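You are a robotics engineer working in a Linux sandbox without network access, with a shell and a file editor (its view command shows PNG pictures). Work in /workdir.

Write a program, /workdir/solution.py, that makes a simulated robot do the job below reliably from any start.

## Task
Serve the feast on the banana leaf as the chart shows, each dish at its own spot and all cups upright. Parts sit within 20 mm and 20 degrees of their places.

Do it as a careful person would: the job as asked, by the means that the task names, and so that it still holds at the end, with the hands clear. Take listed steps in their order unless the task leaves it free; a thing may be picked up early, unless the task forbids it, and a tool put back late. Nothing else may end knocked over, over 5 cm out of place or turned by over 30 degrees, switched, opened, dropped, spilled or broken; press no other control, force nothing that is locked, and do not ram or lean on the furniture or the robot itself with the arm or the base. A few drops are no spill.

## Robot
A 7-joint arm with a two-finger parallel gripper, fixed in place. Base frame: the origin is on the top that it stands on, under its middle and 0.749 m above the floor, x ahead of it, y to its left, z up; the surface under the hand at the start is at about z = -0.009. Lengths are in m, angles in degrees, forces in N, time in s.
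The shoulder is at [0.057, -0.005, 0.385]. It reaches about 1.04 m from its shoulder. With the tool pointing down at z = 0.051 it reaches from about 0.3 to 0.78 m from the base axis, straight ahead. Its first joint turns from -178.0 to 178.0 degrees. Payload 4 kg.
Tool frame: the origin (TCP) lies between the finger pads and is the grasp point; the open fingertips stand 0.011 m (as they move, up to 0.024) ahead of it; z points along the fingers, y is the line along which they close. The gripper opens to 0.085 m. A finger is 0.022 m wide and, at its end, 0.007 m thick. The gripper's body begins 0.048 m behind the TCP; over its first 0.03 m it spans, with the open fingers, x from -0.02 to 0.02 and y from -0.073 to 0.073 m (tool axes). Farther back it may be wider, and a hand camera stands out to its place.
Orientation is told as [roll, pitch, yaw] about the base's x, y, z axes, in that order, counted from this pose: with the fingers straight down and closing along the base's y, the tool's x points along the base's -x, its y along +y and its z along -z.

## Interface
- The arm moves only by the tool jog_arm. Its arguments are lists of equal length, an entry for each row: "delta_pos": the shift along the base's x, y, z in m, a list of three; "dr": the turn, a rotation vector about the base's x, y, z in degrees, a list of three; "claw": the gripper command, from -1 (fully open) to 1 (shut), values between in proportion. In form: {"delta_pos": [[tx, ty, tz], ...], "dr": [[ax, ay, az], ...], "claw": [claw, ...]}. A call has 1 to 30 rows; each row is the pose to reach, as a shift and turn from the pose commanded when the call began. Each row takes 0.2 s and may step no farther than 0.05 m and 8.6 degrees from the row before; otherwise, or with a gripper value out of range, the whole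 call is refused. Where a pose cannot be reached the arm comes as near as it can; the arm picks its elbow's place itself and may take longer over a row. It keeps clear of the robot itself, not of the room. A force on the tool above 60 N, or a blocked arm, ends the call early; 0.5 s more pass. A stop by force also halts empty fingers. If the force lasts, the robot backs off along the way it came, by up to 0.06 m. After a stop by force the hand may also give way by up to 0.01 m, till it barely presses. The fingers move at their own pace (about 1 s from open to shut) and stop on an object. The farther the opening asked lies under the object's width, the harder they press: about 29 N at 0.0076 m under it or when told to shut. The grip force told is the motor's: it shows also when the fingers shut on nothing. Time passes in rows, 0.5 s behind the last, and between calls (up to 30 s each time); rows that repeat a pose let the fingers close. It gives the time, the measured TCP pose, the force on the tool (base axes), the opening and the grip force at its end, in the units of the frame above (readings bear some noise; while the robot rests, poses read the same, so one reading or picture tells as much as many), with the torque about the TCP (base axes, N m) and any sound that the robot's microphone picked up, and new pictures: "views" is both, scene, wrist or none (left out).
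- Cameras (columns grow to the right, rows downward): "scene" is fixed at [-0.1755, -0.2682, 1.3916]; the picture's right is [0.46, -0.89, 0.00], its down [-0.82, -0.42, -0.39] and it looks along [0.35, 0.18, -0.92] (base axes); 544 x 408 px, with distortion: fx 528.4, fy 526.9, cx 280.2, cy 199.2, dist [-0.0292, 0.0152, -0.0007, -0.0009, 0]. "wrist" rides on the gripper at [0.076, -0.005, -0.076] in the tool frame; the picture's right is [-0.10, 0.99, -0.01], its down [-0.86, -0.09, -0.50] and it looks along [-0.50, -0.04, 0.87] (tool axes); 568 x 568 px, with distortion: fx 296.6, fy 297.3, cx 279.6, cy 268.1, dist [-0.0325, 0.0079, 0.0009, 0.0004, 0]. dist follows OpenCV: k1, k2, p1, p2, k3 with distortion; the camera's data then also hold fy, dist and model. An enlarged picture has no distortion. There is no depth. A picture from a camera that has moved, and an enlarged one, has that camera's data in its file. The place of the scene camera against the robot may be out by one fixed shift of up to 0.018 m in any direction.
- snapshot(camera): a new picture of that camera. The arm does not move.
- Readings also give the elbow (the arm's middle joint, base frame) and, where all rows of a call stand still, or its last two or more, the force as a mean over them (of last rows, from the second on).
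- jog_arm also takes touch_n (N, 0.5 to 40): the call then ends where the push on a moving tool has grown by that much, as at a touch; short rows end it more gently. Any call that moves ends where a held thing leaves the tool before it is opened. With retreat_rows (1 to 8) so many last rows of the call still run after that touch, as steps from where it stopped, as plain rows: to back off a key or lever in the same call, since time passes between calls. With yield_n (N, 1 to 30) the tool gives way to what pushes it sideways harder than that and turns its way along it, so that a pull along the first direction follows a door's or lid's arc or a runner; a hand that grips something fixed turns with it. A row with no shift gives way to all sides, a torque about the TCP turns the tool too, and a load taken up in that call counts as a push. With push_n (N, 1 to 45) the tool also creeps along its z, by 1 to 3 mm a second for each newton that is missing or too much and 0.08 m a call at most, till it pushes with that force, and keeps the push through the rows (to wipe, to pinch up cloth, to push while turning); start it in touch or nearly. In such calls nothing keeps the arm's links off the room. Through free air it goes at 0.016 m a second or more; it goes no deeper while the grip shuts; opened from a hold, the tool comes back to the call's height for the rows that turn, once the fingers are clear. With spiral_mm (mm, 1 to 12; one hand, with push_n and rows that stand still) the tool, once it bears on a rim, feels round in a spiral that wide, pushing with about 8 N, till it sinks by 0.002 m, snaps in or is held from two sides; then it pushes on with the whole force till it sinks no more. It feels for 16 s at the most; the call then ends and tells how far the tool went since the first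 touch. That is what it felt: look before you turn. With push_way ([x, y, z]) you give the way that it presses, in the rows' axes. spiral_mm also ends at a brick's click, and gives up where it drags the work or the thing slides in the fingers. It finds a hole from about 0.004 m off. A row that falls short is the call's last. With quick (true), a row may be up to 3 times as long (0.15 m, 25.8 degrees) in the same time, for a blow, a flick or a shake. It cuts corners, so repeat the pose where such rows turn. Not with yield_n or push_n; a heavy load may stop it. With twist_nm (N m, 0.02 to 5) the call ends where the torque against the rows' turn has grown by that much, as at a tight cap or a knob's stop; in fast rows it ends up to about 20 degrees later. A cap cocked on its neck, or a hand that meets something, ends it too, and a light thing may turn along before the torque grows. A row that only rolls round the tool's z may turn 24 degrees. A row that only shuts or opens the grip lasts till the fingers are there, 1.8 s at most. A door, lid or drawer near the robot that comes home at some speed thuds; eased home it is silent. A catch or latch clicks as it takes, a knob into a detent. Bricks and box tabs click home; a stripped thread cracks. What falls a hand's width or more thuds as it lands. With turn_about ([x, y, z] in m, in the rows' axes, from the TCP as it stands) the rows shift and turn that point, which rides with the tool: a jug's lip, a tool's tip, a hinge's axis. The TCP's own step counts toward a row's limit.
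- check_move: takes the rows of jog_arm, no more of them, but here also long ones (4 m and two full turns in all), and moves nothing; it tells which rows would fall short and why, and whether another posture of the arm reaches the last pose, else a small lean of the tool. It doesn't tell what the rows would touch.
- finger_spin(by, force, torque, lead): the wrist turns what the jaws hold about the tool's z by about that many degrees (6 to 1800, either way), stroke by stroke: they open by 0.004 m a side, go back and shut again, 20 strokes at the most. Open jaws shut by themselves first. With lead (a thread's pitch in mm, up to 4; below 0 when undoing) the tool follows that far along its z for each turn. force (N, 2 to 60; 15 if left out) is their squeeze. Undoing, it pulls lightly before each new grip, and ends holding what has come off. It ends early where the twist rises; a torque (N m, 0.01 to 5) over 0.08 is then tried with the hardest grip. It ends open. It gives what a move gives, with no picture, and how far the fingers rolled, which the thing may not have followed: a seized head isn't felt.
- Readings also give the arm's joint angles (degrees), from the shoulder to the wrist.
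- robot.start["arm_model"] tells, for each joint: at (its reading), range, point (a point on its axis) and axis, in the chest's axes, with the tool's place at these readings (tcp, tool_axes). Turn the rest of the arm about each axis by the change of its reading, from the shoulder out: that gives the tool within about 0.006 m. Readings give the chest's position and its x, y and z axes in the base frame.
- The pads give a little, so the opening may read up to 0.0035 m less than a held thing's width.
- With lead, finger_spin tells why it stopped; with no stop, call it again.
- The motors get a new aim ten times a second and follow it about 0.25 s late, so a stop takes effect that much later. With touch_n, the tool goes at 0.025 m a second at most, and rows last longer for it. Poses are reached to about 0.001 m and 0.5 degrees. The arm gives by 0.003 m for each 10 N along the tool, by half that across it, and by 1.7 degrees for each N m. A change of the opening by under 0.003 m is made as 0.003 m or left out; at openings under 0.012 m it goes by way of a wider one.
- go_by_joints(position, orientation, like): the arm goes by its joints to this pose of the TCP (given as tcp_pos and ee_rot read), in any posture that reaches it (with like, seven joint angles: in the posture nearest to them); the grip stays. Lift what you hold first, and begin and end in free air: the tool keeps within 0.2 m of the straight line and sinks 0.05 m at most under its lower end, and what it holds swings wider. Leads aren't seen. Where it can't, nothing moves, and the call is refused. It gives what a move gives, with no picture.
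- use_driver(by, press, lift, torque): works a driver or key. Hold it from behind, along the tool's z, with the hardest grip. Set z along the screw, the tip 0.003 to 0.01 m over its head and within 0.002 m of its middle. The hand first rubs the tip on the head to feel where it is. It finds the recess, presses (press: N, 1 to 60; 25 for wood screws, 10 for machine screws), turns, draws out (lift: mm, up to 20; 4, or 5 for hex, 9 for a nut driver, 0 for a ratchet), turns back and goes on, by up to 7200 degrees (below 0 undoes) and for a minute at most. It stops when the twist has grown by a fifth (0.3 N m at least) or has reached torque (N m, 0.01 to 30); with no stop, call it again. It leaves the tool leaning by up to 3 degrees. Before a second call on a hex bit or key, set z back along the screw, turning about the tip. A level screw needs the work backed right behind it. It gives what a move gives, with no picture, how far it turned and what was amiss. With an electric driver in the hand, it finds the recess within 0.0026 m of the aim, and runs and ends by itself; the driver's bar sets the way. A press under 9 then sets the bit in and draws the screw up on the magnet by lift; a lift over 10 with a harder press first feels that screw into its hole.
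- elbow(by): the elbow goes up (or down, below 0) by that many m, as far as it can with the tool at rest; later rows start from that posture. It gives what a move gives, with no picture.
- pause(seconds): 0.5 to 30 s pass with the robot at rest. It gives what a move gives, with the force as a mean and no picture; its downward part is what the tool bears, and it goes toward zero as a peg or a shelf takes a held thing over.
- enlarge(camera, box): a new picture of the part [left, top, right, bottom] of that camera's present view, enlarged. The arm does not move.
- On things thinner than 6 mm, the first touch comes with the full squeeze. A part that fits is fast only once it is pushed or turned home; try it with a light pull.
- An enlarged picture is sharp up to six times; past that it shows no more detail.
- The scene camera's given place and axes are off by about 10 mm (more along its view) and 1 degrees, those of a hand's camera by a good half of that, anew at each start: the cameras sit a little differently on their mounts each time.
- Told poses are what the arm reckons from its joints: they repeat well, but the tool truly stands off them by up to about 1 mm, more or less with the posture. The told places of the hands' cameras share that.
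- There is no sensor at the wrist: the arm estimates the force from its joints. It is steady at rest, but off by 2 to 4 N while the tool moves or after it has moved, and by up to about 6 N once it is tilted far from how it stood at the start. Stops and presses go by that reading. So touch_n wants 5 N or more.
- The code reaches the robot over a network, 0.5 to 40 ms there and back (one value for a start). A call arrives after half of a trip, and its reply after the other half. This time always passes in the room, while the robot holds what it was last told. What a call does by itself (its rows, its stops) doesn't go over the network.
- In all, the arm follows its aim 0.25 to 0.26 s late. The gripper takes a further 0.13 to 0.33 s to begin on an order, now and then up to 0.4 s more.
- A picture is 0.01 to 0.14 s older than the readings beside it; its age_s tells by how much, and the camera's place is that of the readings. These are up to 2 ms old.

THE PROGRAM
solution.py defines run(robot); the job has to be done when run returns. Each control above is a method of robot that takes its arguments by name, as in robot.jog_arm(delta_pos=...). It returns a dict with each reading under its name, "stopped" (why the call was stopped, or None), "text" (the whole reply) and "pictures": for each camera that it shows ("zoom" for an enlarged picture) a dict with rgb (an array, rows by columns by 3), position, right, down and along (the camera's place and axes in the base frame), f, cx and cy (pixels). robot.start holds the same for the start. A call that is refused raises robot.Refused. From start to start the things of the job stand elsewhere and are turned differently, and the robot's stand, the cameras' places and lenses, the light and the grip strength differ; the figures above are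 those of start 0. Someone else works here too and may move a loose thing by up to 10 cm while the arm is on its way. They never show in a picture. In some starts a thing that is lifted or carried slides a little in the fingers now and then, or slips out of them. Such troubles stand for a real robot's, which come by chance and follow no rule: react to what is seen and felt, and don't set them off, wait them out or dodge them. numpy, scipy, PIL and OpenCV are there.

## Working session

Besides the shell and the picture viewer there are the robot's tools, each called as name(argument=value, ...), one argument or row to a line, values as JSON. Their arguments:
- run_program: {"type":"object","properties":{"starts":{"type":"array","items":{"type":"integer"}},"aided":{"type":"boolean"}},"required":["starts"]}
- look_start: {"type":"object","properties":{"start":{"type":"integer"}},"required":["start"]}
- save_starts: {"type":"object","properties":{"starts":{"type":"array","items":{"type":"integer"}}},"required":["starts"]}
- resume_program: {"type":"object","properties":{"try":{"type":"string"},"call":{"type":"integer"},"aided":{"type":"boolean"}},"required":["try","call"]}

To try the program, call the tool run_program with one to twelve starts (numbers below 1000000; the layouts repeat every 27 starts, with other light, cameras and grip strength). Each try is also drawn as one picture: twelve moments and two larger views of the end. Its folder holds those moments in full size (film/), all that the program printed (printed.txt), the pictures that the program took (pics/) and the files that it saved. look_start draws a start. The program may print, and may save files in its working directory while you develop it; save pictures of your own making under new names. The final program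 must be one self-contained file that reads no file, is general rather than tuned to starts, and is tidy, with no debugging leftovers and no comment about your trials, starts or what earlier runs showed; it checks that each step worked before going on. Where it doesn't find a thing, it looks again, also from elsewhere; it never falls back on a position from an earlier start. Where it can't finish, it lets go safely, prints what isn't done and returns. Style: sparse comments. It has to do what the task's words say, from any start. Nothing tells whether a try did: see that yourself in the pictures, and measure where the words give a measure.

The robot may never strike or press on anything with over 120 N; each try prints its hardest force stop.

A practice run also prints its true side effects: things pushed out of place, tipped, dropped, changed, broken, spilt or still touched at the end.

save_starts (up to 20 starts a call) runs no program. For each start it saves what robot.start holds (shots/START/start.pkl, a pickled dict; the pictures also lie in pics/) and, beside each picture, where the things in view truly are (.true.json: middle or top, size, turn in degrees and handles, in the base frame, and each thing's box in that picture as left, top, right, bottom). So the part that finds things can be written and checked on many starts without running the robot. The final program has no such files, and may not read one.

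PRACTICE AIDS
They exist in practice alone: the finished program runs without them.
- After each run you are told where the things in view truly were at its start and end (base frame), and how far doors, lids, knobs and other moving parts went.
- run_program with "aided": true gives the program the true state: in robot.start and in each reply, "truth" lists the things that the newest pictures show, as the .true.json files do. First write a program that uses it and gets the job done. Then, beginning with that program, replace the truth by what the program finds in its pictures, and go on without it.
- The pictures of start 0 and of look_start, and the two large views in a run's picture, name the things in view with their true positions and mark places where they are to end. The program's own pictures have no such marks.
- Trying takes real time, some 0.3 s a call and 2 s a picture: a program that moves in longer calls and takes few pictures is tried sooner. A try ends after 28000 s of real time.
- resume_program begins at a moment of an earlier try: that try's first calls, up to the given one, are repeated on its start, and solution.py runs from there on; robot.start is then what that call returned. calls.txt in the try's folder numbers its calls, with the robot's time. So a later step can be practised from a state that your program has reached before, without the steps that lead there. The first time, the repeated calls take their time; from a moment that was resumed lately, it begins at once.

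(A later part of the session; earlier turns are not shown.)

```bash
cd /workdir && ls src && wc -l src/*.py && cat build.sh
```

```text
00_head.py
10_geometry.py
20_camera.py
30_room.py
40_dishes.py
50_arm.py
60_travel.py
65_plan.py
70_task.py
99_dev.py
   24 src/00_head.py
  183 src/10_geometry.py
  176 src/20_camera.py
  236 src/30_room.py
  386 src/40_dishes.py
  146 src/50_arm.py
  108 src/60_travel.py
  202 src/65_plan.py
  253 src/70_task.py
   43 src/99_dev.py
 1757 total
#!/bin/bash
# build.sh [final]
cd /workdir
if [ "$1" = final ]; then cat src/[0-8]*.py | grep -v '# DEV' > solution.py; else cat src/[0-8]*.py $EXTRA src/99_dev.py > solution.py; fi
python3 -m py_compile solution.py && wc -l solution.py
```

```bash
cd /workdir && cat src/70_task.py
```

```text
# ---------------------------------------------------------------- looking about

class Scout:
    """Takes the pictures from which the setting and the dishes are known."""

    def __init__(self, pilot):
        self.pilot, self.arm, self.room = pilot, pilot.arm, pilot.room
        views, middle = self.find_setting()
        views += self.survey(middle, with_chart=True)
        self.room.chart = Chart(views, self.arm.calibration.adjust(views))
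        white, outline, icons = self.room.chart.read(views)
        self.room.measure(views, outline)
        self.dishes = lay_out(icons, self.room)
        self.finder = Finder(self.room, white, self.dishes)
        self.find_in(views)
        keep(self)  # DEV

    @property
    def lost(self):
        return [dish for dish in self.dishes if dish.lost]

    def find_setting(self):
        """Look round from high up till the chart and the leaf are found."""
        arm = self.arm
        angle = to_polar(arm.tool)[0]
        lifted = shifted(arm.tool, 0.03 * Z - 0.02 * heading(angle))
        arm.follow([lifted, pose(PIVOT + 0.38 * heading(angle) + 0.42 * Z, rot(arm.tool))])
        views = []
        for sweep, lean in (((50, 30, 10, -10, -30, -50), 0.42), ((-60, -40, -20, 0, 20, 40, 60), 0.6)):
            for step in np.radians(sweep) * (1 if angle > 0 else -1):
                if self.pilot.travel(from_polar([[step, 0.33, 0.46, 0, -lean, 0]]), opening=FULL_OPEN) is not None:
                    views.append(arm.look())
            try:
                chart = Chart(views, arm.calibration.adjust(views))
                middle = chart.leaf_guess(views)[0]
            except Trouble:
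                continue
            self.room.chart = chart
            return views, middle
        raise Trouble('the chart and the leaf were not found')

    def survey(self, middle, with_chart=False):
        """Pictures of the leaf and of all that stands round it."""
        chart = self.room.chart
        side = np.sign((pos(self.arm.tool) - middle) @ chart.right) * chart.right
        distance = 0.0013 * self.pilot.focal
        stops = [(middle + u * side + v * chart.back, distance)
                 for u, v in ((0.4, 0.13), (0.42, -0.13), (0.21, -0.16), (0.2, 0.05), (0, -0.08),
                              (-0.2, 0.05), (-0.21, -0.16), (-0.42, -0.13), (-0.4, 0.13))]
        if with_chart:
            stops[4:4] = [(chart.middle, 1.15 * distance, unit(chart.back - 1.2 * Z - k * side))
                          for k in (0.55, 0, -0.55)]
        return [view for stop in stops if (view := self.pilot.look_at(*stop))]

    def look_round(self, place, distance, count):
        """Pictures of a place from so many sides."""
        sides = heading(bearing(place - PIVOT) + np.pi / 2 + np.arange(count) * 2 * np.pi / count)
        return [view for side in sides if (view := self.pilot.look_at(place, distance, unit(0.25 * side - Z)))]

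    def find_in(self, views):
        self.finder.identify(self.lost, views)
        self.finder.identify([dish for dish in self.lost if dish.shape.is_cup], views, 0.35, lying=True)

    def glance(self, focus=None):
        self.finder.update(self.arm.look(), focus)

    def recover(self):
        """Look for the lost dishes: where they were, round about there, and then everywhere."""
        sought = [dish for dish in self.lost if dish.searches < 1]
        for dish in sought:
            views = []
            for distance, count in ((0.27, 2), (0.4, 3)):
                if dish.lost and dish.frame is not None:
                    note('recover', dish.name, distance)  # DEV
                    views += self.look_round(pos(dish.frame), distance, count)
                    self.finder.identify(self.lost, views)
            if dish.lost and views:
                self.find_in(views)
        if any(dish.lost for dish in sought):
            note('resurvey', [dish.name for dish in self.lost])  # DEV
            self.find_in(self.survey(pos(self.room.leaf) - 0.04 * self.room.chart.back))
        for dish in sought:
            dish.searches += dish.lost

    def inspect(self):
        """Find all the dishes anew in pictures of the leaf."""
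        places = apply(self.room.leaf, np.array([(0.12, 0.04, 0), (0.1, -0.07, 0), (0, 0, 0),
                                                 (-0.1, -0.07, 0), (-0.12, 0.04, 0)]))
        views = [view for place in places if (view := self.pilot.look_at(place, 0.3))]
        for dish in self.dishes:
            dish.lost = True
        self.finder.identify(self.dishes, views, 0.5)


# ---------------------------------------------------------------- handling a dish

class Waiter:
    """Takes one dish from where it stands to another place."""

    def __init__(self, scout):
        self.scout, self.pilot, self.arm, self.room = scout, scout.pilot, scout.arm, scout.room

    def bodies(self, but):
        return [(dish.shape, dish.frame) for dish in self.scout.dishes if dish is not but and dish.frame is not None]

    def bring(self, dish, target):
        """Try to take the dish to the target; tell whether there was a way to try."""
        source = Station(self.pilot, dish.shape, dish.frame, PICK_PLAY)
        route = set_out(self.pilot, source, target, self.bodies(dish))
        if route is None:
            note('no route', dish.name)  # DEV
            return False
        missing = len(self.scout.lost)
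        self.scout.glance(dish)
        dish.tries += dish.lost
        if len(self.scout.lost) == missing:
            dish.tries += 1
            self.transfer(dish, route)
        return True

    def transfer(self, dish, route):
        arm, source, target = self.arm, route.source, route.target
        mend = dish.frame @ np.linalg.inv(source.frame)
        start, hover = mend @ source.tool[route.take], mend @ source.hover(route.take)
        if not (arm.move(hover) and arm.move(start, 0.005, touch_n=8) and self.clasp(dish.shape)):
            note('pick failed', dish.name, arm.reading['stopped'], arm.opening, arm.squeeze, gap_between(arm.tool, start))  # DEV
            arm.grip(source.opening)
            arm.move(hover)
            dish.lost = True
            return
        note('held', dish.name, round(dish.shape.width, 4), round(arm.asked, 4), arm.opening, arm.squeeze)  # DEV
        way = joined(line(start, route.way[0], 0.012), route.way[1:])
        if arm.follow(way) and self.holds(dish.shape) and self.set_down(dish.shape, target.tool[route.give]):
            dish.frame, hover = target.frame, target.hover(route.give)
        elif self.holds(dish.shape):
            note('back', dish.name, arm.reading['stopped'], gap_between(arm.tool, target.tool[route.give]))  # DEV
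            arm.follow(way[norm(pos(way) - pos(arm.tool)).argmin()::-1])
            self.set_down(dish.shape, start)
        else:
            note('slipped', dish.name, arm.reading['text'])  # DEV
            dish.frame, dish.lost = at_height(pose(pos(arm.tool)), self.room.level + dish.shape.half[2]), True
            hover = at_height(arm.tool, max(pos(hover)[2], pos(arm.tool)[2]))
        arm.grip(target.opening)
        arm.move(hover, 0.015)
        self.scout.glance(dish)

    def holds(self, shape):
        """Tell whether the fingers press on the dish; a faint reading is taken again."""
        arm = self.arm
        for _ in range(3):
            if arm.squeeze > 0.45:
                return abs(arm.opening - shape.width) < 0.008
            arm.grip(arm.asked)
        return False

    def clasp(self, shape):
        """Close the fingers on a dish; on soft food only till they just hold it."""
        arm = self.arm
        arm.grip(shape.width + (0.0005 if shape.is_soft else -0.005))
        while shape.is_soft and arm.squeeze < 1.2 and arm.asked > shape.width - 0.007:
            arm.grip(arm.asked - 0.00035)
        return self.holds(shape)

    def set_down(self, shape, tool):
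        """Lower the held dish till it stands; tell whether that was at the expected height."""
        arm = self.arm
        up = unit(pos(arm.tool) - pos(tool))
        way = joined(line(arm.tool, shifted(tool, 0.01 * up), 0.005),
                     line(shifted(tool, 0.01 * up), shifted(tool, -0.0005 * shape.is_cup * Z), 0.0015))
        arm.follow(way, touch_n=6)
        note('down', arm.reading['stopped'] is not None, (pos(arm.tool) - pos(tool)).round(4), arm.reading['ft_force'], arm.squeeze)  # DEV
        return norm(pos(arm.tool) - pos(tool)) < 0.012 and self.holds(shape)


# ---------------------------------------------------------------- the job

class Feast:
    """Decides which dish is moved next, and where to."""

    def __init__(self, scout):
        self.scout, self.room, self.dishes = scout, scout.room, scout.dishes
        self.waiter = Waiter(scout)
        self.spots = Spots(scout.pilot, self.dishes)

    def match_twins(self):
        """Give dishes that are alike the spots that are nearer to them."""
        for a, b in combinations(self.dishes, 2):
            if a.name == b.name and not (a.lost or b.lost):
                gaps = np.sqrt(norm(pos(np.array([[a.frame], [b.frame]])) - pos(np.array([a.goal, b.goal]))))
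                if gaps.trace() > gaps[::-1].trace() + 0.02:
                    a.frame, b.frame, a.parked, b.parked = b.frame, a.frame, b.parked, a.parked

    def is_free(self, dish):
        there = replace(dish, frame=dish.goal)
        return all(spacing(other, there) > 0.003 for other in self.dishes if other is not dish and not other.lost)

    def parking(self, dish):
        """Stations on the bare board that have room round them and are easy to reach."""
        room = self.room
        places = Sheet(room.leaf, (-0.6, -0.3), (0.6, 0.15), 0.015).points.reshape(-1, 3)
        bodies = self.waiter.bodies(dish) + [(other.shape, other.goal) for other in self.dishes]
        gaps = np.min([shape.distance(frame, places) for shape, frame in bodies]
                      + [self.scout.pilot.fixed_gap(places + 0.08 * Z) - 0.06, 0.03 - room.off_board(places)], 0)
        worth = (np.minimum(gaps, 0.1) - 0.05 * norm(places - pos(dish.frame))
                 - 0.5 * np.maximum(0, abs(norm(places - PIVOT) - 0.43) - 0.1))
        worth[(gaps < dish.shape.radius + 0.02) | (room.off_board(places) > -0.045)] = -np.inf
        for _ in range(3):
            if np.isfinite(worth).any():
                place = places[worth.argmax()]
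                worth[norm(places - place) < 0.12] = -np.inf
                frame = self.scout.finder.resting(dish.shape, place, rot(dish.goal))[0]
                yield Station(self.scout.pilot, dish.shape, frame, PICK_PLAY)

    def step(self):
        """Serve a dish, or else set one aside; tell whether there was anything to try."""
        self.match_twins()
        served = [dish for dish in self.dishes if dish.is_served()]
        waiting = [dish for dish in self.dishes if dish not in served and not dish.lost and dish.tries < 8]
        waiting.sort(key=lambda dish: (dish.tries // 3, self.room.ground(pos(dish.frame)) < self.room.level,
                                       -self.room.on_leaf(pos(dish.goal))[1]))
        bearable = max(self.spots.hardship(served) + 0.2, 1.0)
        for dish in waiting:
            if self.is_free(dish) and self.spots.hardship(served + [dish]) <= bearable:
                note('--- serve', dish.name, dish.tries, pos(dish.frame))  # DEV
                if self.waiter.bring(dish, self.spots.stations[dish]):
                    return True
        for dish in waiting:
            for station in () if dish.parked else self.parking(dish):
                note('--- park', dish.name, pos(station.frame))  # DEV
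                if self.waiter.bring(dish, station):
                    dish.parked = norm(pos(dish.frame) - pos(station.frame)) < 0.02
                    return True
        return False

    def serve(self):
        checked = False
        for _ in range(120):
            self.scout.recover()
            if self.step():
                checked = False
            elif checked:
                return
            else:
                self.scout.inspect()
                checked = True


def run(robot):
    scout = Scout(Pilot(Arm(robot), Room()))
    Feast(scout).serve()
    left = [dish.name for dish in scout.dishes if not dish.is_served(0.015, np.radians(17))]
    keep(scout, 'end')  # DEV
    print('Not served: ' + ', '.join(left) if left else 'The feast is served.')
```

```bash
cd /workdir && cat src/00_head.py src/10_geometry.py src/50_arm.py src/60_travel.py
```

```text
"""Serve the banana leaf feast as its chart shows."""
from dataclasses import dataclass, field, replace
from functools import cached_property, reduce
from itertools import combinations, product

import cv2
import numpy as np
from scipy.optimize import least_squares, linear_sum_assignment
from scipy.spatial.transform import Rotation

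X, Y, Z = np.eye(3)
PIVOT = np.array([0.06, 0.0, 0.0])  # foot of the arm's first axis
DOWN = np.diag([1.0, -1.0, -1.0])  # fingers down, camera toward +x
TOLD_ZERO = np.diag([-1.0, 1.0, -1.0])
FULL_OPEN = 0.085
HIGH = 0.38
TALLEST = 0.06  # no dish stands higher over the leaf
LEAF_LENGTH, LEAF_THICK, BOARD_THICK = 0.43, 0.002, 0.012


class Trouble(Exception):
    """A step did not work."""


# ---------------------------------------------------------------- geometry

def norm(v):
    return np.linalg.norm(v, axis=-1)


def unit(v):
    return v / np.maximum(norm(v), 1e-12)[..., None]


def dot(a, b):
    return np.sum(a * b, axis=-1)


def heading(angle):
    return np.stack([np.cos(angle), np.sin(angle), np.zeros_like(angle)], -1)


def bearing(v):
    return np.arctan2(v[..., 1], v[..., 0])


def turn(vector):
    vector = np.array(vector, float)
    return Rotation.from_rotvec(vector.reshape(-1, 3)).as_matrix().reshape(vector.shape + (3,))


def turn_vector(matrix):
    flat = np.array(matrix).reshape(-1, 3, 3)
    return Rotation.from_matrix(flat).as_rotvec().reshape(matrix.shape[:-1])


def about(axis, angle):
    return turn(np.asarray(angle)[..., None] * axis)


def pose(place, axes=np.eye(3)):
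    place = np.asarray(place)
    out = np.zeros(np.broadcast_shapes(place.shape[:-1], axes.shape[:-2]) + (4, 4))
    out[..., :3, :3], out[..., :3, 3], out[..., 3, 3] = axes, place, 1
    return out


def pos(frame):
    return frame[..., :3, 3]


def rot(frame):
    return frame[..., :3, :3]


def shifted(frame, by):
    return pose(pos(frame) + by, rot(frame))


def at_height(frame, z):
    return shifted(frame, (z - pos(frame)[..., 2])[..., None] * Z)


def backed(frame, by):
    return shifted(frame, -by * frame[..., :3, 2])


def apply(frame, points):
    return points @ rot(frame).swapaxes(-1, -2) + pos(frame)[..., None, :]


def gap_between(a, b):
    return norm(pos(b) - pos(a)), norm(turn_vector(rot(b) @ rot(a).swapaxes(-1, -2)))


def fractions(distance, angle, step):
    count = int(max(np.max(distance) / step, np.max(angle) / np.radians(7.5))) + 1
    return np.arange(1, count + 1)[:, None] / count


def line(a, b, step=0.04):
    """Poses on the straight way from a to b; a and b may be stacks."""
    part = fractions(*gap_between(a, b), step)
    spin = turn_vector(rot(b) @ rot(a).swapaxes(-1, -2))[..., None, :]
    return pose(pos(a)[..., None, :] + part * (pos(b) - pos(a))[..., None, :],
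                turn(part * spin) @ rot(a)[..., None, :, :])


def lean_to(way):
    """Rotation vector that takes straight down to the given way."""
    return unit(np.cross(-Z, way)) * np.arccos(np.clip(-way[..., 2:], -1, 1))


def to_polar(frame):
    """Bearing, radius and height about the first axis; lean (two numbers); wrist roll."""
    out = pos(frame) - PIVOT
    local = about(Z, -bearing(out)) @ rot(frame)
    lean = lean_to(local[..., 2])
    roll = bearing((turn(-lean) @ local)[..., 0])
    return np.stack([bearing(out), norm(out[..., :2]), out[..., 2],
                     lean[..., 0], lean[..., 1], roll], -1)


def from_polar(polar):
    angle, radius, z, lean_x, lean_y, roll = np.moveaxis(np.asarray(polar, float), -1, 0)
    lean = turn(np.stack([lean_x, lean_y, 0 * z], -1))
    return pose(PIVOT + radius[..., None] * heading(angle) + z[..., None] * Z,
                about(Z, angle) @ lean @ about(Z, roll) @ DOWN)


def arc(a, b, step=0.04, tuck=0.0):
    """Poses on a swing round the base that never rolls the wrist through its end stop."""
    first, last = to_polar(a)[..., None, :], to_polar(b)[..., None, :]

    def along(part):
        polar = first + part * (last - first)
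        polar[..., 1] += tuck * np.sin(np.pi * part[:, 0]) * (0.33 - polar[..., 1])
        return from_polar(polar)

    rough = along(np.linspace(0, 1, 9)[:, None])
    distance, angle = gap_between(rough[..., :-1, :, :], rough[..., 1:, :, :])
    return along(fractions(8 * distance, 8 * angle, step))


def joined(*legs):
    stack = np.broadcast_shapes(*(leg.shape[:-3] for leg in legs))
    return np.concatenate([np.broadcast_to(leg, stack + leg.shape[-3:]) for leg in legs], -3)


def outside(*excesses):
    """Signed distance to a box or cylinder, from the excess over each of its bounds."""
    return (np.sqrt(sum(np.maximum(excess, 0) ** 2 for excess in excesses))
            + np.minimum(reduce(np.maximum, excesses), 0))


# ---------------------------------------------------------------- the robot's shape

def tip_ahead(opening):
    """How far the fingertips stand ahead of the TCP."""
    return np.sqrt(0.0575 ** 2 - (opening / 2 - 0.0057) ** 2) - 0.033


def hand_parts(opening):
    """The hand as tapered blocks, each given by its eight corners in tool axes."""
    pad, tip = opening / 2, tip_ahead(opening)
    finger = [(tip, -0.011, 0.011, pad, pad + 0.007),
              (tip - 0.006, -0.011, 0.011, pad, pad + 0.013),
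              (tip - 0.037, -0.011, 0.011, pad, pad + 0.014),
              (tip - 0.044, -0.02, 0.02, pad, pad + 0.031),
              (-0.072, -0.02, 0.02, 0.35 * pad, 0.065 + 0.2 * pad),
              (-0.1, -0.02, 0.02, 0.0, 0.072)]
    other = [(z, x0, x1, -y0, -y1) for z, x0, x1, y0, y1 in finger]
    palm = [(-0.06, -0.03, 0.03, -0.02, 0.02), (-0.085, -0.038, 0.038, -0.04, 0.04)]
    plug = [(z, -0.057, -0.03, -0.022, 0.022) for z in (-0.08, -0.125)]
    camera = [(z, 0.06, 0.1, -0.02, 0.02) for z in (-0.068, -0.115)]
    collar = [(z, -0.04, 0.073, -0.048, 0.048) for z in (-0.13, -0.165)]
    return [np.array([(x, y, z) for z, x0, x1, y0, y1 in ends for x in (x0, x1) for y in (y0, y1)])
            for part in (finger, other, palm, plug, camera, collar) for ends in zip(part, part[1:])]


def hand_points(opening, spacing):
    """Points on the hand's surface; the spacing grows with the distance from the tips."""
    points = []
    for corners in hand_parts(opening):
        block = corners.reshape(2, 2, 2, 3)
        step = spacing * (1 + 25 * (tip_ahead(opening) - corners[0, 2]))
        counts = [int(np.ceil(norm(np.diff(block, axis=k)).max() / step)) + 1 for k in range(3)]
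        blend = [np.linspace([1, 0], [0, 1], count) for count in counts]
        shell = np.ones(counts, bool)
        shell[1:-1, 1:-1, 1:-1] = False
        points.append(np.einsum('ai,bj,ck,ijkn->abcn', *blend, block)[shell])
    return np.unique(np.vstack(points).round(4), axis=0)


def post_clearance(points):
    return norm(points[..., :2] - (-0.057, 0.17)) - 0.03


def body_clearance(points):
    """Distance to the robot's own plate, pedestal, column and camera post."""
    x, y, z = np.moveaxis(points, -1, 0)
    return np.min([outside(abs(x - 0.015) - 0.106, abs(y - 0.0425) - 0.173, abs(z - 0.085) - 0.017),
                   outside(np.hypot(x, y) - 0.105, z - 0.08),
                   outside(np.hypot(x - PIVOT[0], y) - 0.05, z - 0.44),
                   post_clearance(points)], 0)


# ---------------------------------------------------------------- the arm

class Kinematics:
    """Foretells, for many poses or ways at once, the postures that the arm will take."""

    def __init__(self, start):
        model = start['arm_model']
        chest = pose(start['chest position'], np.array(start['chest axes']).T)
        self.points = apply(chest, np.array(model['point']))
        self.axes = unit(np.array(model['axis']) @ rot(chest).T)
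        self.tool = chest @ pose(model['tcp'], turn(turn_vector(np.array(model['tool_axes']).T)))
        self.zero = np.radians(model['at'])
        self.low, self.high = np.radians(model['range']).T
        self.twists = np.zeros((7, 4, 4))
        self.twists[:, :3, :3] = np.cross(np.eye(3), self.axes[:, None])
        self.twists[:, :3, 3] = np.cross(self.points, self.axes)

    def forward(self, angles):
        by = (angles - self.zero)[..., None, None]
        links = np.eye(4) + np.sin(by) * self.twists + (1 - np.cos(by)) * (self.twists @ self.twists)
        for k in range(1, 7):
            links[:, k] = links[:, k - 1] @ links[:, k]
        joints = dot(rot(links), self.points[:, None]) + pos(links)
        return links[:, 6] @ self.tool, joints, dot(rot(links), self.axes[:, None])

    def solve(self, angles, goals, rounds):
        """The nearest postures that reach the goals, their joints' places, and which of them do."""
        for left in range(rounds, -1, -1):
            tool, joints, axes = self.forward(angles)
            spin = 0.5 * np.cross(rot(tool), rot(goals), axisa=-2, axisb=-2).sum(-2)
            error = np.concatenate([pos(goals) - pos(tool), 0.3 * spin], -1)
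            if not left or norm(error).max() < 5e-4:
                return angles, joints, norm(error) < 1.5e-3
            slope = np.concatenate([np.cross(axes, pos(tool)[:, None] - joints), 0.3 * axes], -1)
            for _ in range(2):
                square = slope.swapaxes(1, 2) @ slope + 1e-4 * np.eye(6)
                step = (slope @ np.linalg.solve(square, error[..., None]))[..., 0]
                slope[np.where(step > 0, angles >= self.high, angles <= self.low)] = 0
            step /= np.maximum(1, abs(step).max(-1, keepdims=True) / 0.4)
            angles = np.clip(angles + step, self.low, self.high)

    def postures(self, goals):
        """For each goal, postures with the elbow up and to either side, and which are real."""
        polar = to_polar(goals)
        seeds = np.array([[[angle + side, 0.5, 1.5 * side, 1.6, -side, 1.0, np.clip(roll, -2.6, 2.6)]
                           for side in (0, -0.35, 0.35, -0.8, 0.8)]
                          for angle, roll in polar[:, [0, 5]]])
        angles, _, found = self.solve(seeds.reshape(-1, 7), np.repeat(goals, seeds.shape[1], 0), 20)
        return angles.reshape(seeds.shape), found.reshape(seeds.shape[:2])

    def strain(self, angles):
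        room = np.minimum(angles - self.low, self.high - angles)
        return np.sum(np.maximum(0, 1 - room / 0.2) ** 2, -1)

    def rehearse(self, angles, ways, room):
        """The cost of each way (infinite where it can't be gone) and the posture at its end."""
        worst = np.zeros(len(ways))
        angles = np.array(np.broadcast_to(angles, (len(ways), 7)))
        for goals in ways.swapaxes(0, 1):
            live = np.flatnonzero(np.isfinite(worst))
            if not len(live):
                break
            after, joints, found = self.solve(angles[live], goals[live], 4)
            shoulder, elbow, wrist, flange = joints[:, [1, 3, 5, 6]].swapaxes(0, 1)
            upper = np.linspace(shoulder, elbow, 9)[3:]
            lower = np.concatenate([np.linspace(elbow, wrist, 7), np.linspace(wrist, flange, 4)[1:]])
            gap = np.minimum(post_clearance(upper).min(0) - 0.01,
                             np.minimum(body_clearance(lower), room.clearance(lower)).min(0)) - 0.048
            jump = abs(after - angles[live]).max(-1)
            swivel = abs(unit(np.cross(elbow - shoulder, wrist - elbow))[:, 2])
            cost = (self.strain(after) + 3 * np.maximum(0, 1 - gap / 0.03) + 3 * np.maximum(0, jump - 0.35)
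                    + 3 * np.maximum(0, swivel - 0.35) + 20 * room.stray(lower).max(0))
            worst[live] = np.where(found & (gap > 0), np.maximum(worst[live], cost), np.inf)
            angles[live] = after
        return worst, angles


class Arm:
    """Sends the moves and keeps the latest readings."""

    def __init__(self, robot):
        self.robot = robot
        self.kinematics = Kinematics(robot.start)
        self.calibration = Calibration(self.kinematics)
        self.reading = robot.start
        self.asked = FULL_OPEN

    @property
    def tool(self):
        return told_tool(self.reading)

    @property
    def angles(self):
        return np.radians(self.reading['joint angles'])

    @property
    def opening(self):
        return self.reading['gripper_width']

    @property
    def squeeze(self):
        return self.reading['gripper_force']

    def rows(self, way):
        return dict(delta_pos=(pos(way) - pos(self.tool)).tolist(),
                    dr=np.degrees(turn_vector(rot(way) @ rot(self.tool).T)).tolist(),
                    claw=[float(1 - 2 * self.asked / FULL_OPEN)] * len(way))

    def arrived(self, goal):
        distance, angle = gap_between(self.tool, goal)
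        return not self.reading['stopped'] and distance < 0.004 and angle < 0.03

    def follow(self, way, opening=None, **options):
        """Go along the poses; tell whether the last one was reached."""
        if opening is not None:
            self.asked = np.clip(opening, 0, FULL_OPEN)
        way = joined(*(line(a, b, 0.048) for a, b in zip([self.tool, *way], way)))
        for part in np.array_split(way, -(-len(way) // 30)):
            self.reading = self.robot.jog_arm(**self.rows(part), **options)
            if not self.arrived(part[-1]):
                return False
        return True

    def move(self, goal, step=0.04, **options):
        return self.follow(line(self.tool, goal, step), **options)

    def grip(self, opening):
        """Set the opening; a step that is too small for the gripper goes by way of a wider one."""
        if 0 < self.asked - opening < 0.003:
            self.follow(self.tool[None], self.asked + 0.0036)
        self.follow(self.tool[None], opening)

    def take_posture(self, goal, angles):
        told = Rotation.from_matrix(rot(goal) @ TOLD_ZERO).as_euler('xyz', degrees=True)
        try:
            self.reading = self.robot.go_by_joints(position=pos(goal).tolist(), orientation=told.tolist(),
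                                                   like=np.degrees(angles).tolist())
        except self.robot.Refused:
            return False
        return self.arrived(goal)

    def look(self):
        self.reading = self.robot.jog_arm(**self.rows(self.tool[None]), views='wrist')
        return View(self.reading, self.calibration)


# ---------------------------------------------------------------- getting about

class Pilot:
    """Takes the empty hand from place to place, clear of the room and of the robot itself."""

    def __init__(self, arm, room):
        self.arm, self.room = arm, room
        self.hull = hand_points(FULL_OPEN, 0.015)
        first = View(arm.reading, arm.calibration)
        camera = np.linalg.inv(arm.tool) @ first.frame
        self.eye = pos(camera)
        self.gaze = rot(camera) @ first.local_rays(first.middle * (1, 0.67))[0]
        self.focal = first.focal[0]

    def fixed_gap(self, points):
        return np.minimum(self.room.clearance(points), body_clearance(points))

    def hand_gap(self, ways):
        points = apply(ways, self.hull)
        return np.minimum(self.fixed_gap(points), points[..., 2] - self.room.level - TALLEST).min(-1)

    @staticmethod
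    def perch(frames):
        """Poses high over the given ones, where the arm is free to change its posture."""
        polar = to_polar(frames)
        polar[..., :3] = np.clip(polar[..., :3], (-1.6, 0.38, HIGH), (1.5, 0.45, 0.46))
        polar[..., 3:5] *= 0.5
        return from_polar(polar)

    def plan(self, goals, costs, tails, direct):
        """The cheapest way to a goal and on along its tail: cost, goal's index, way, posture to take first."""
        arm, kinematics = self.arm, self.arm.kinematics
        costs = costs + 0.1 * abs(to_polar(goals)[:, 5] - to_polar(arm.tool)[5])
        options = [(np.inf, None, None, None)]
        for lowest, tuck in ((0.0, 0.0), (0.15, 0.8), (HIGH, 0.5)) if direct else ():
            level = np.maximum(lowest, np.minimum(pos(goals)[:, 2], 0.2))
            first = at_height(arm.tool, np.maximum(level, pos(arm.tool)[2]))
            last = at_height(goals, np.maximum(level, pos(goals)[:, 2]))
            ways = joined(line(arm.tool, first), arc(first, last, tuck=tuck), line(last, goals))
            effort = crowding(self.hand_gap(ways), 0.04) + lowest + kinematics.rehearse(arm.angles, joined(ways, tails), self.room)[0]
            best = np.argmin(costs + effort)
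            options.append((costs[best] + effort[best], best, ways[best], None))
            if options[-1][0] < costs.min() + 0.5:
                break
        else:
            perches = self.perch(goals)
            ways = arc(perches, goals)
            postures, real = kinematics.postures(perches)
            which = np.nonzero(real)[0]
            if len(which):
                effort = kinematics.rehearse(postures[real], joined(ways, tails)[which], self.room)[0]
                total = effort + 0.6 + (costs + crowding(self.hand_gap(ways), 0.04))[which]
                best = np.argmin(total)
                options.append((total[best], which[best], ways[which[best]], postures[real][best]))
        return min(options, key=lambda option: option[0])

    def travel(self, goals, costs=0.0, tails=None, opening=None):
        """Go to the best goal from which its tail can be gone on; give its index, or None."""
        arm = self.arm
        for attempt in range(3):
            cost, index, way, posture = self.plan(goals, costs, goals[:, None] if tails is None else tails, not attempt)
            if not np.isfinite(cost):
                break
            note('travel', round(cost, 2), posture is not None, to_polar(goals[index]).round(2))  # DEV
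            if posture is not None:
                self.rise()
            if (posture is None or arm.take_posture(self.perch(goals[index]), posture)) and arm.follow(way, opening):
                return index
            note('TRAVEL STOPPED', arm.reading['text'])  # DEV
        return None

    def rise(self):
        arm = self.arm
        lifted = at_height(arm.tool, max(pos(arm.tool)[2], 0.15))
        arm.follow(joined(line(arm.tool, lifted), arc(lifted, self.perch(lifted))))

    def look_at(self, target, distance, way=-Z, roll=0.0):
        """A picture of the target, taken as nearly along the given way as the arm allows."""
        outward = bearing(target - PIVOT)
        leans = np.array(list(product((0, -0.3, 0.3), (0, -0.3, 0.3, -0.6, 0.6), (0,))))
        rolls = np.radians((0, -50, 50, -100, 100, -150, 150))
        level = about(Z, outward + rolls) @ DOWN
        level = turn(-lean_to(level @ self.gaze)) @ level
        axes = (turn(lean_to(way) + leans @ about(Z, outward).T)[:, None] @ level).reshape(-1, 3, 3)
        goals = pose(target - axes @ (self.eye + distance * self.gaze), axes)
        costs = (3 * norm(leans)[:, None] + 0.4 * abs(rolls - roll)).ravel()
        fit = (self.hand_gap(goals) > 0.02) & within_reach(goals) & (apply(goals, self.hull)[..., 2].min(1) > 0.09)
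        keep = np.flatnonzero(fit)[np.argsort(costs[fit])[:24]]
        if not len(keep) or self.travel(goals[keep], costs[keep], opening=FULL_OPEN) is None:
            return None
        return self.arm.look()


def tightness(gap, wanted, least):
    return np.where(gap > least, 3 * np.maximum(0, 1 - gap / wanted), np.inf)


def crowding(gaps, ample):
    """A cost for coming nearer to anything on a way than its two ends must."""
    wanted = np.clip(gaps[..., [0, -1]].min(-1), 0.004, ample)
    return tightness(gaps.min(-1), wanted, 0.4 * wanted)


def within_reach(frames):
    span = norm(pos(backed(frames, 0.31)) - PIVOT - 0.385 * Z)
    return (span > 0.252) & (span < 0.728)
```

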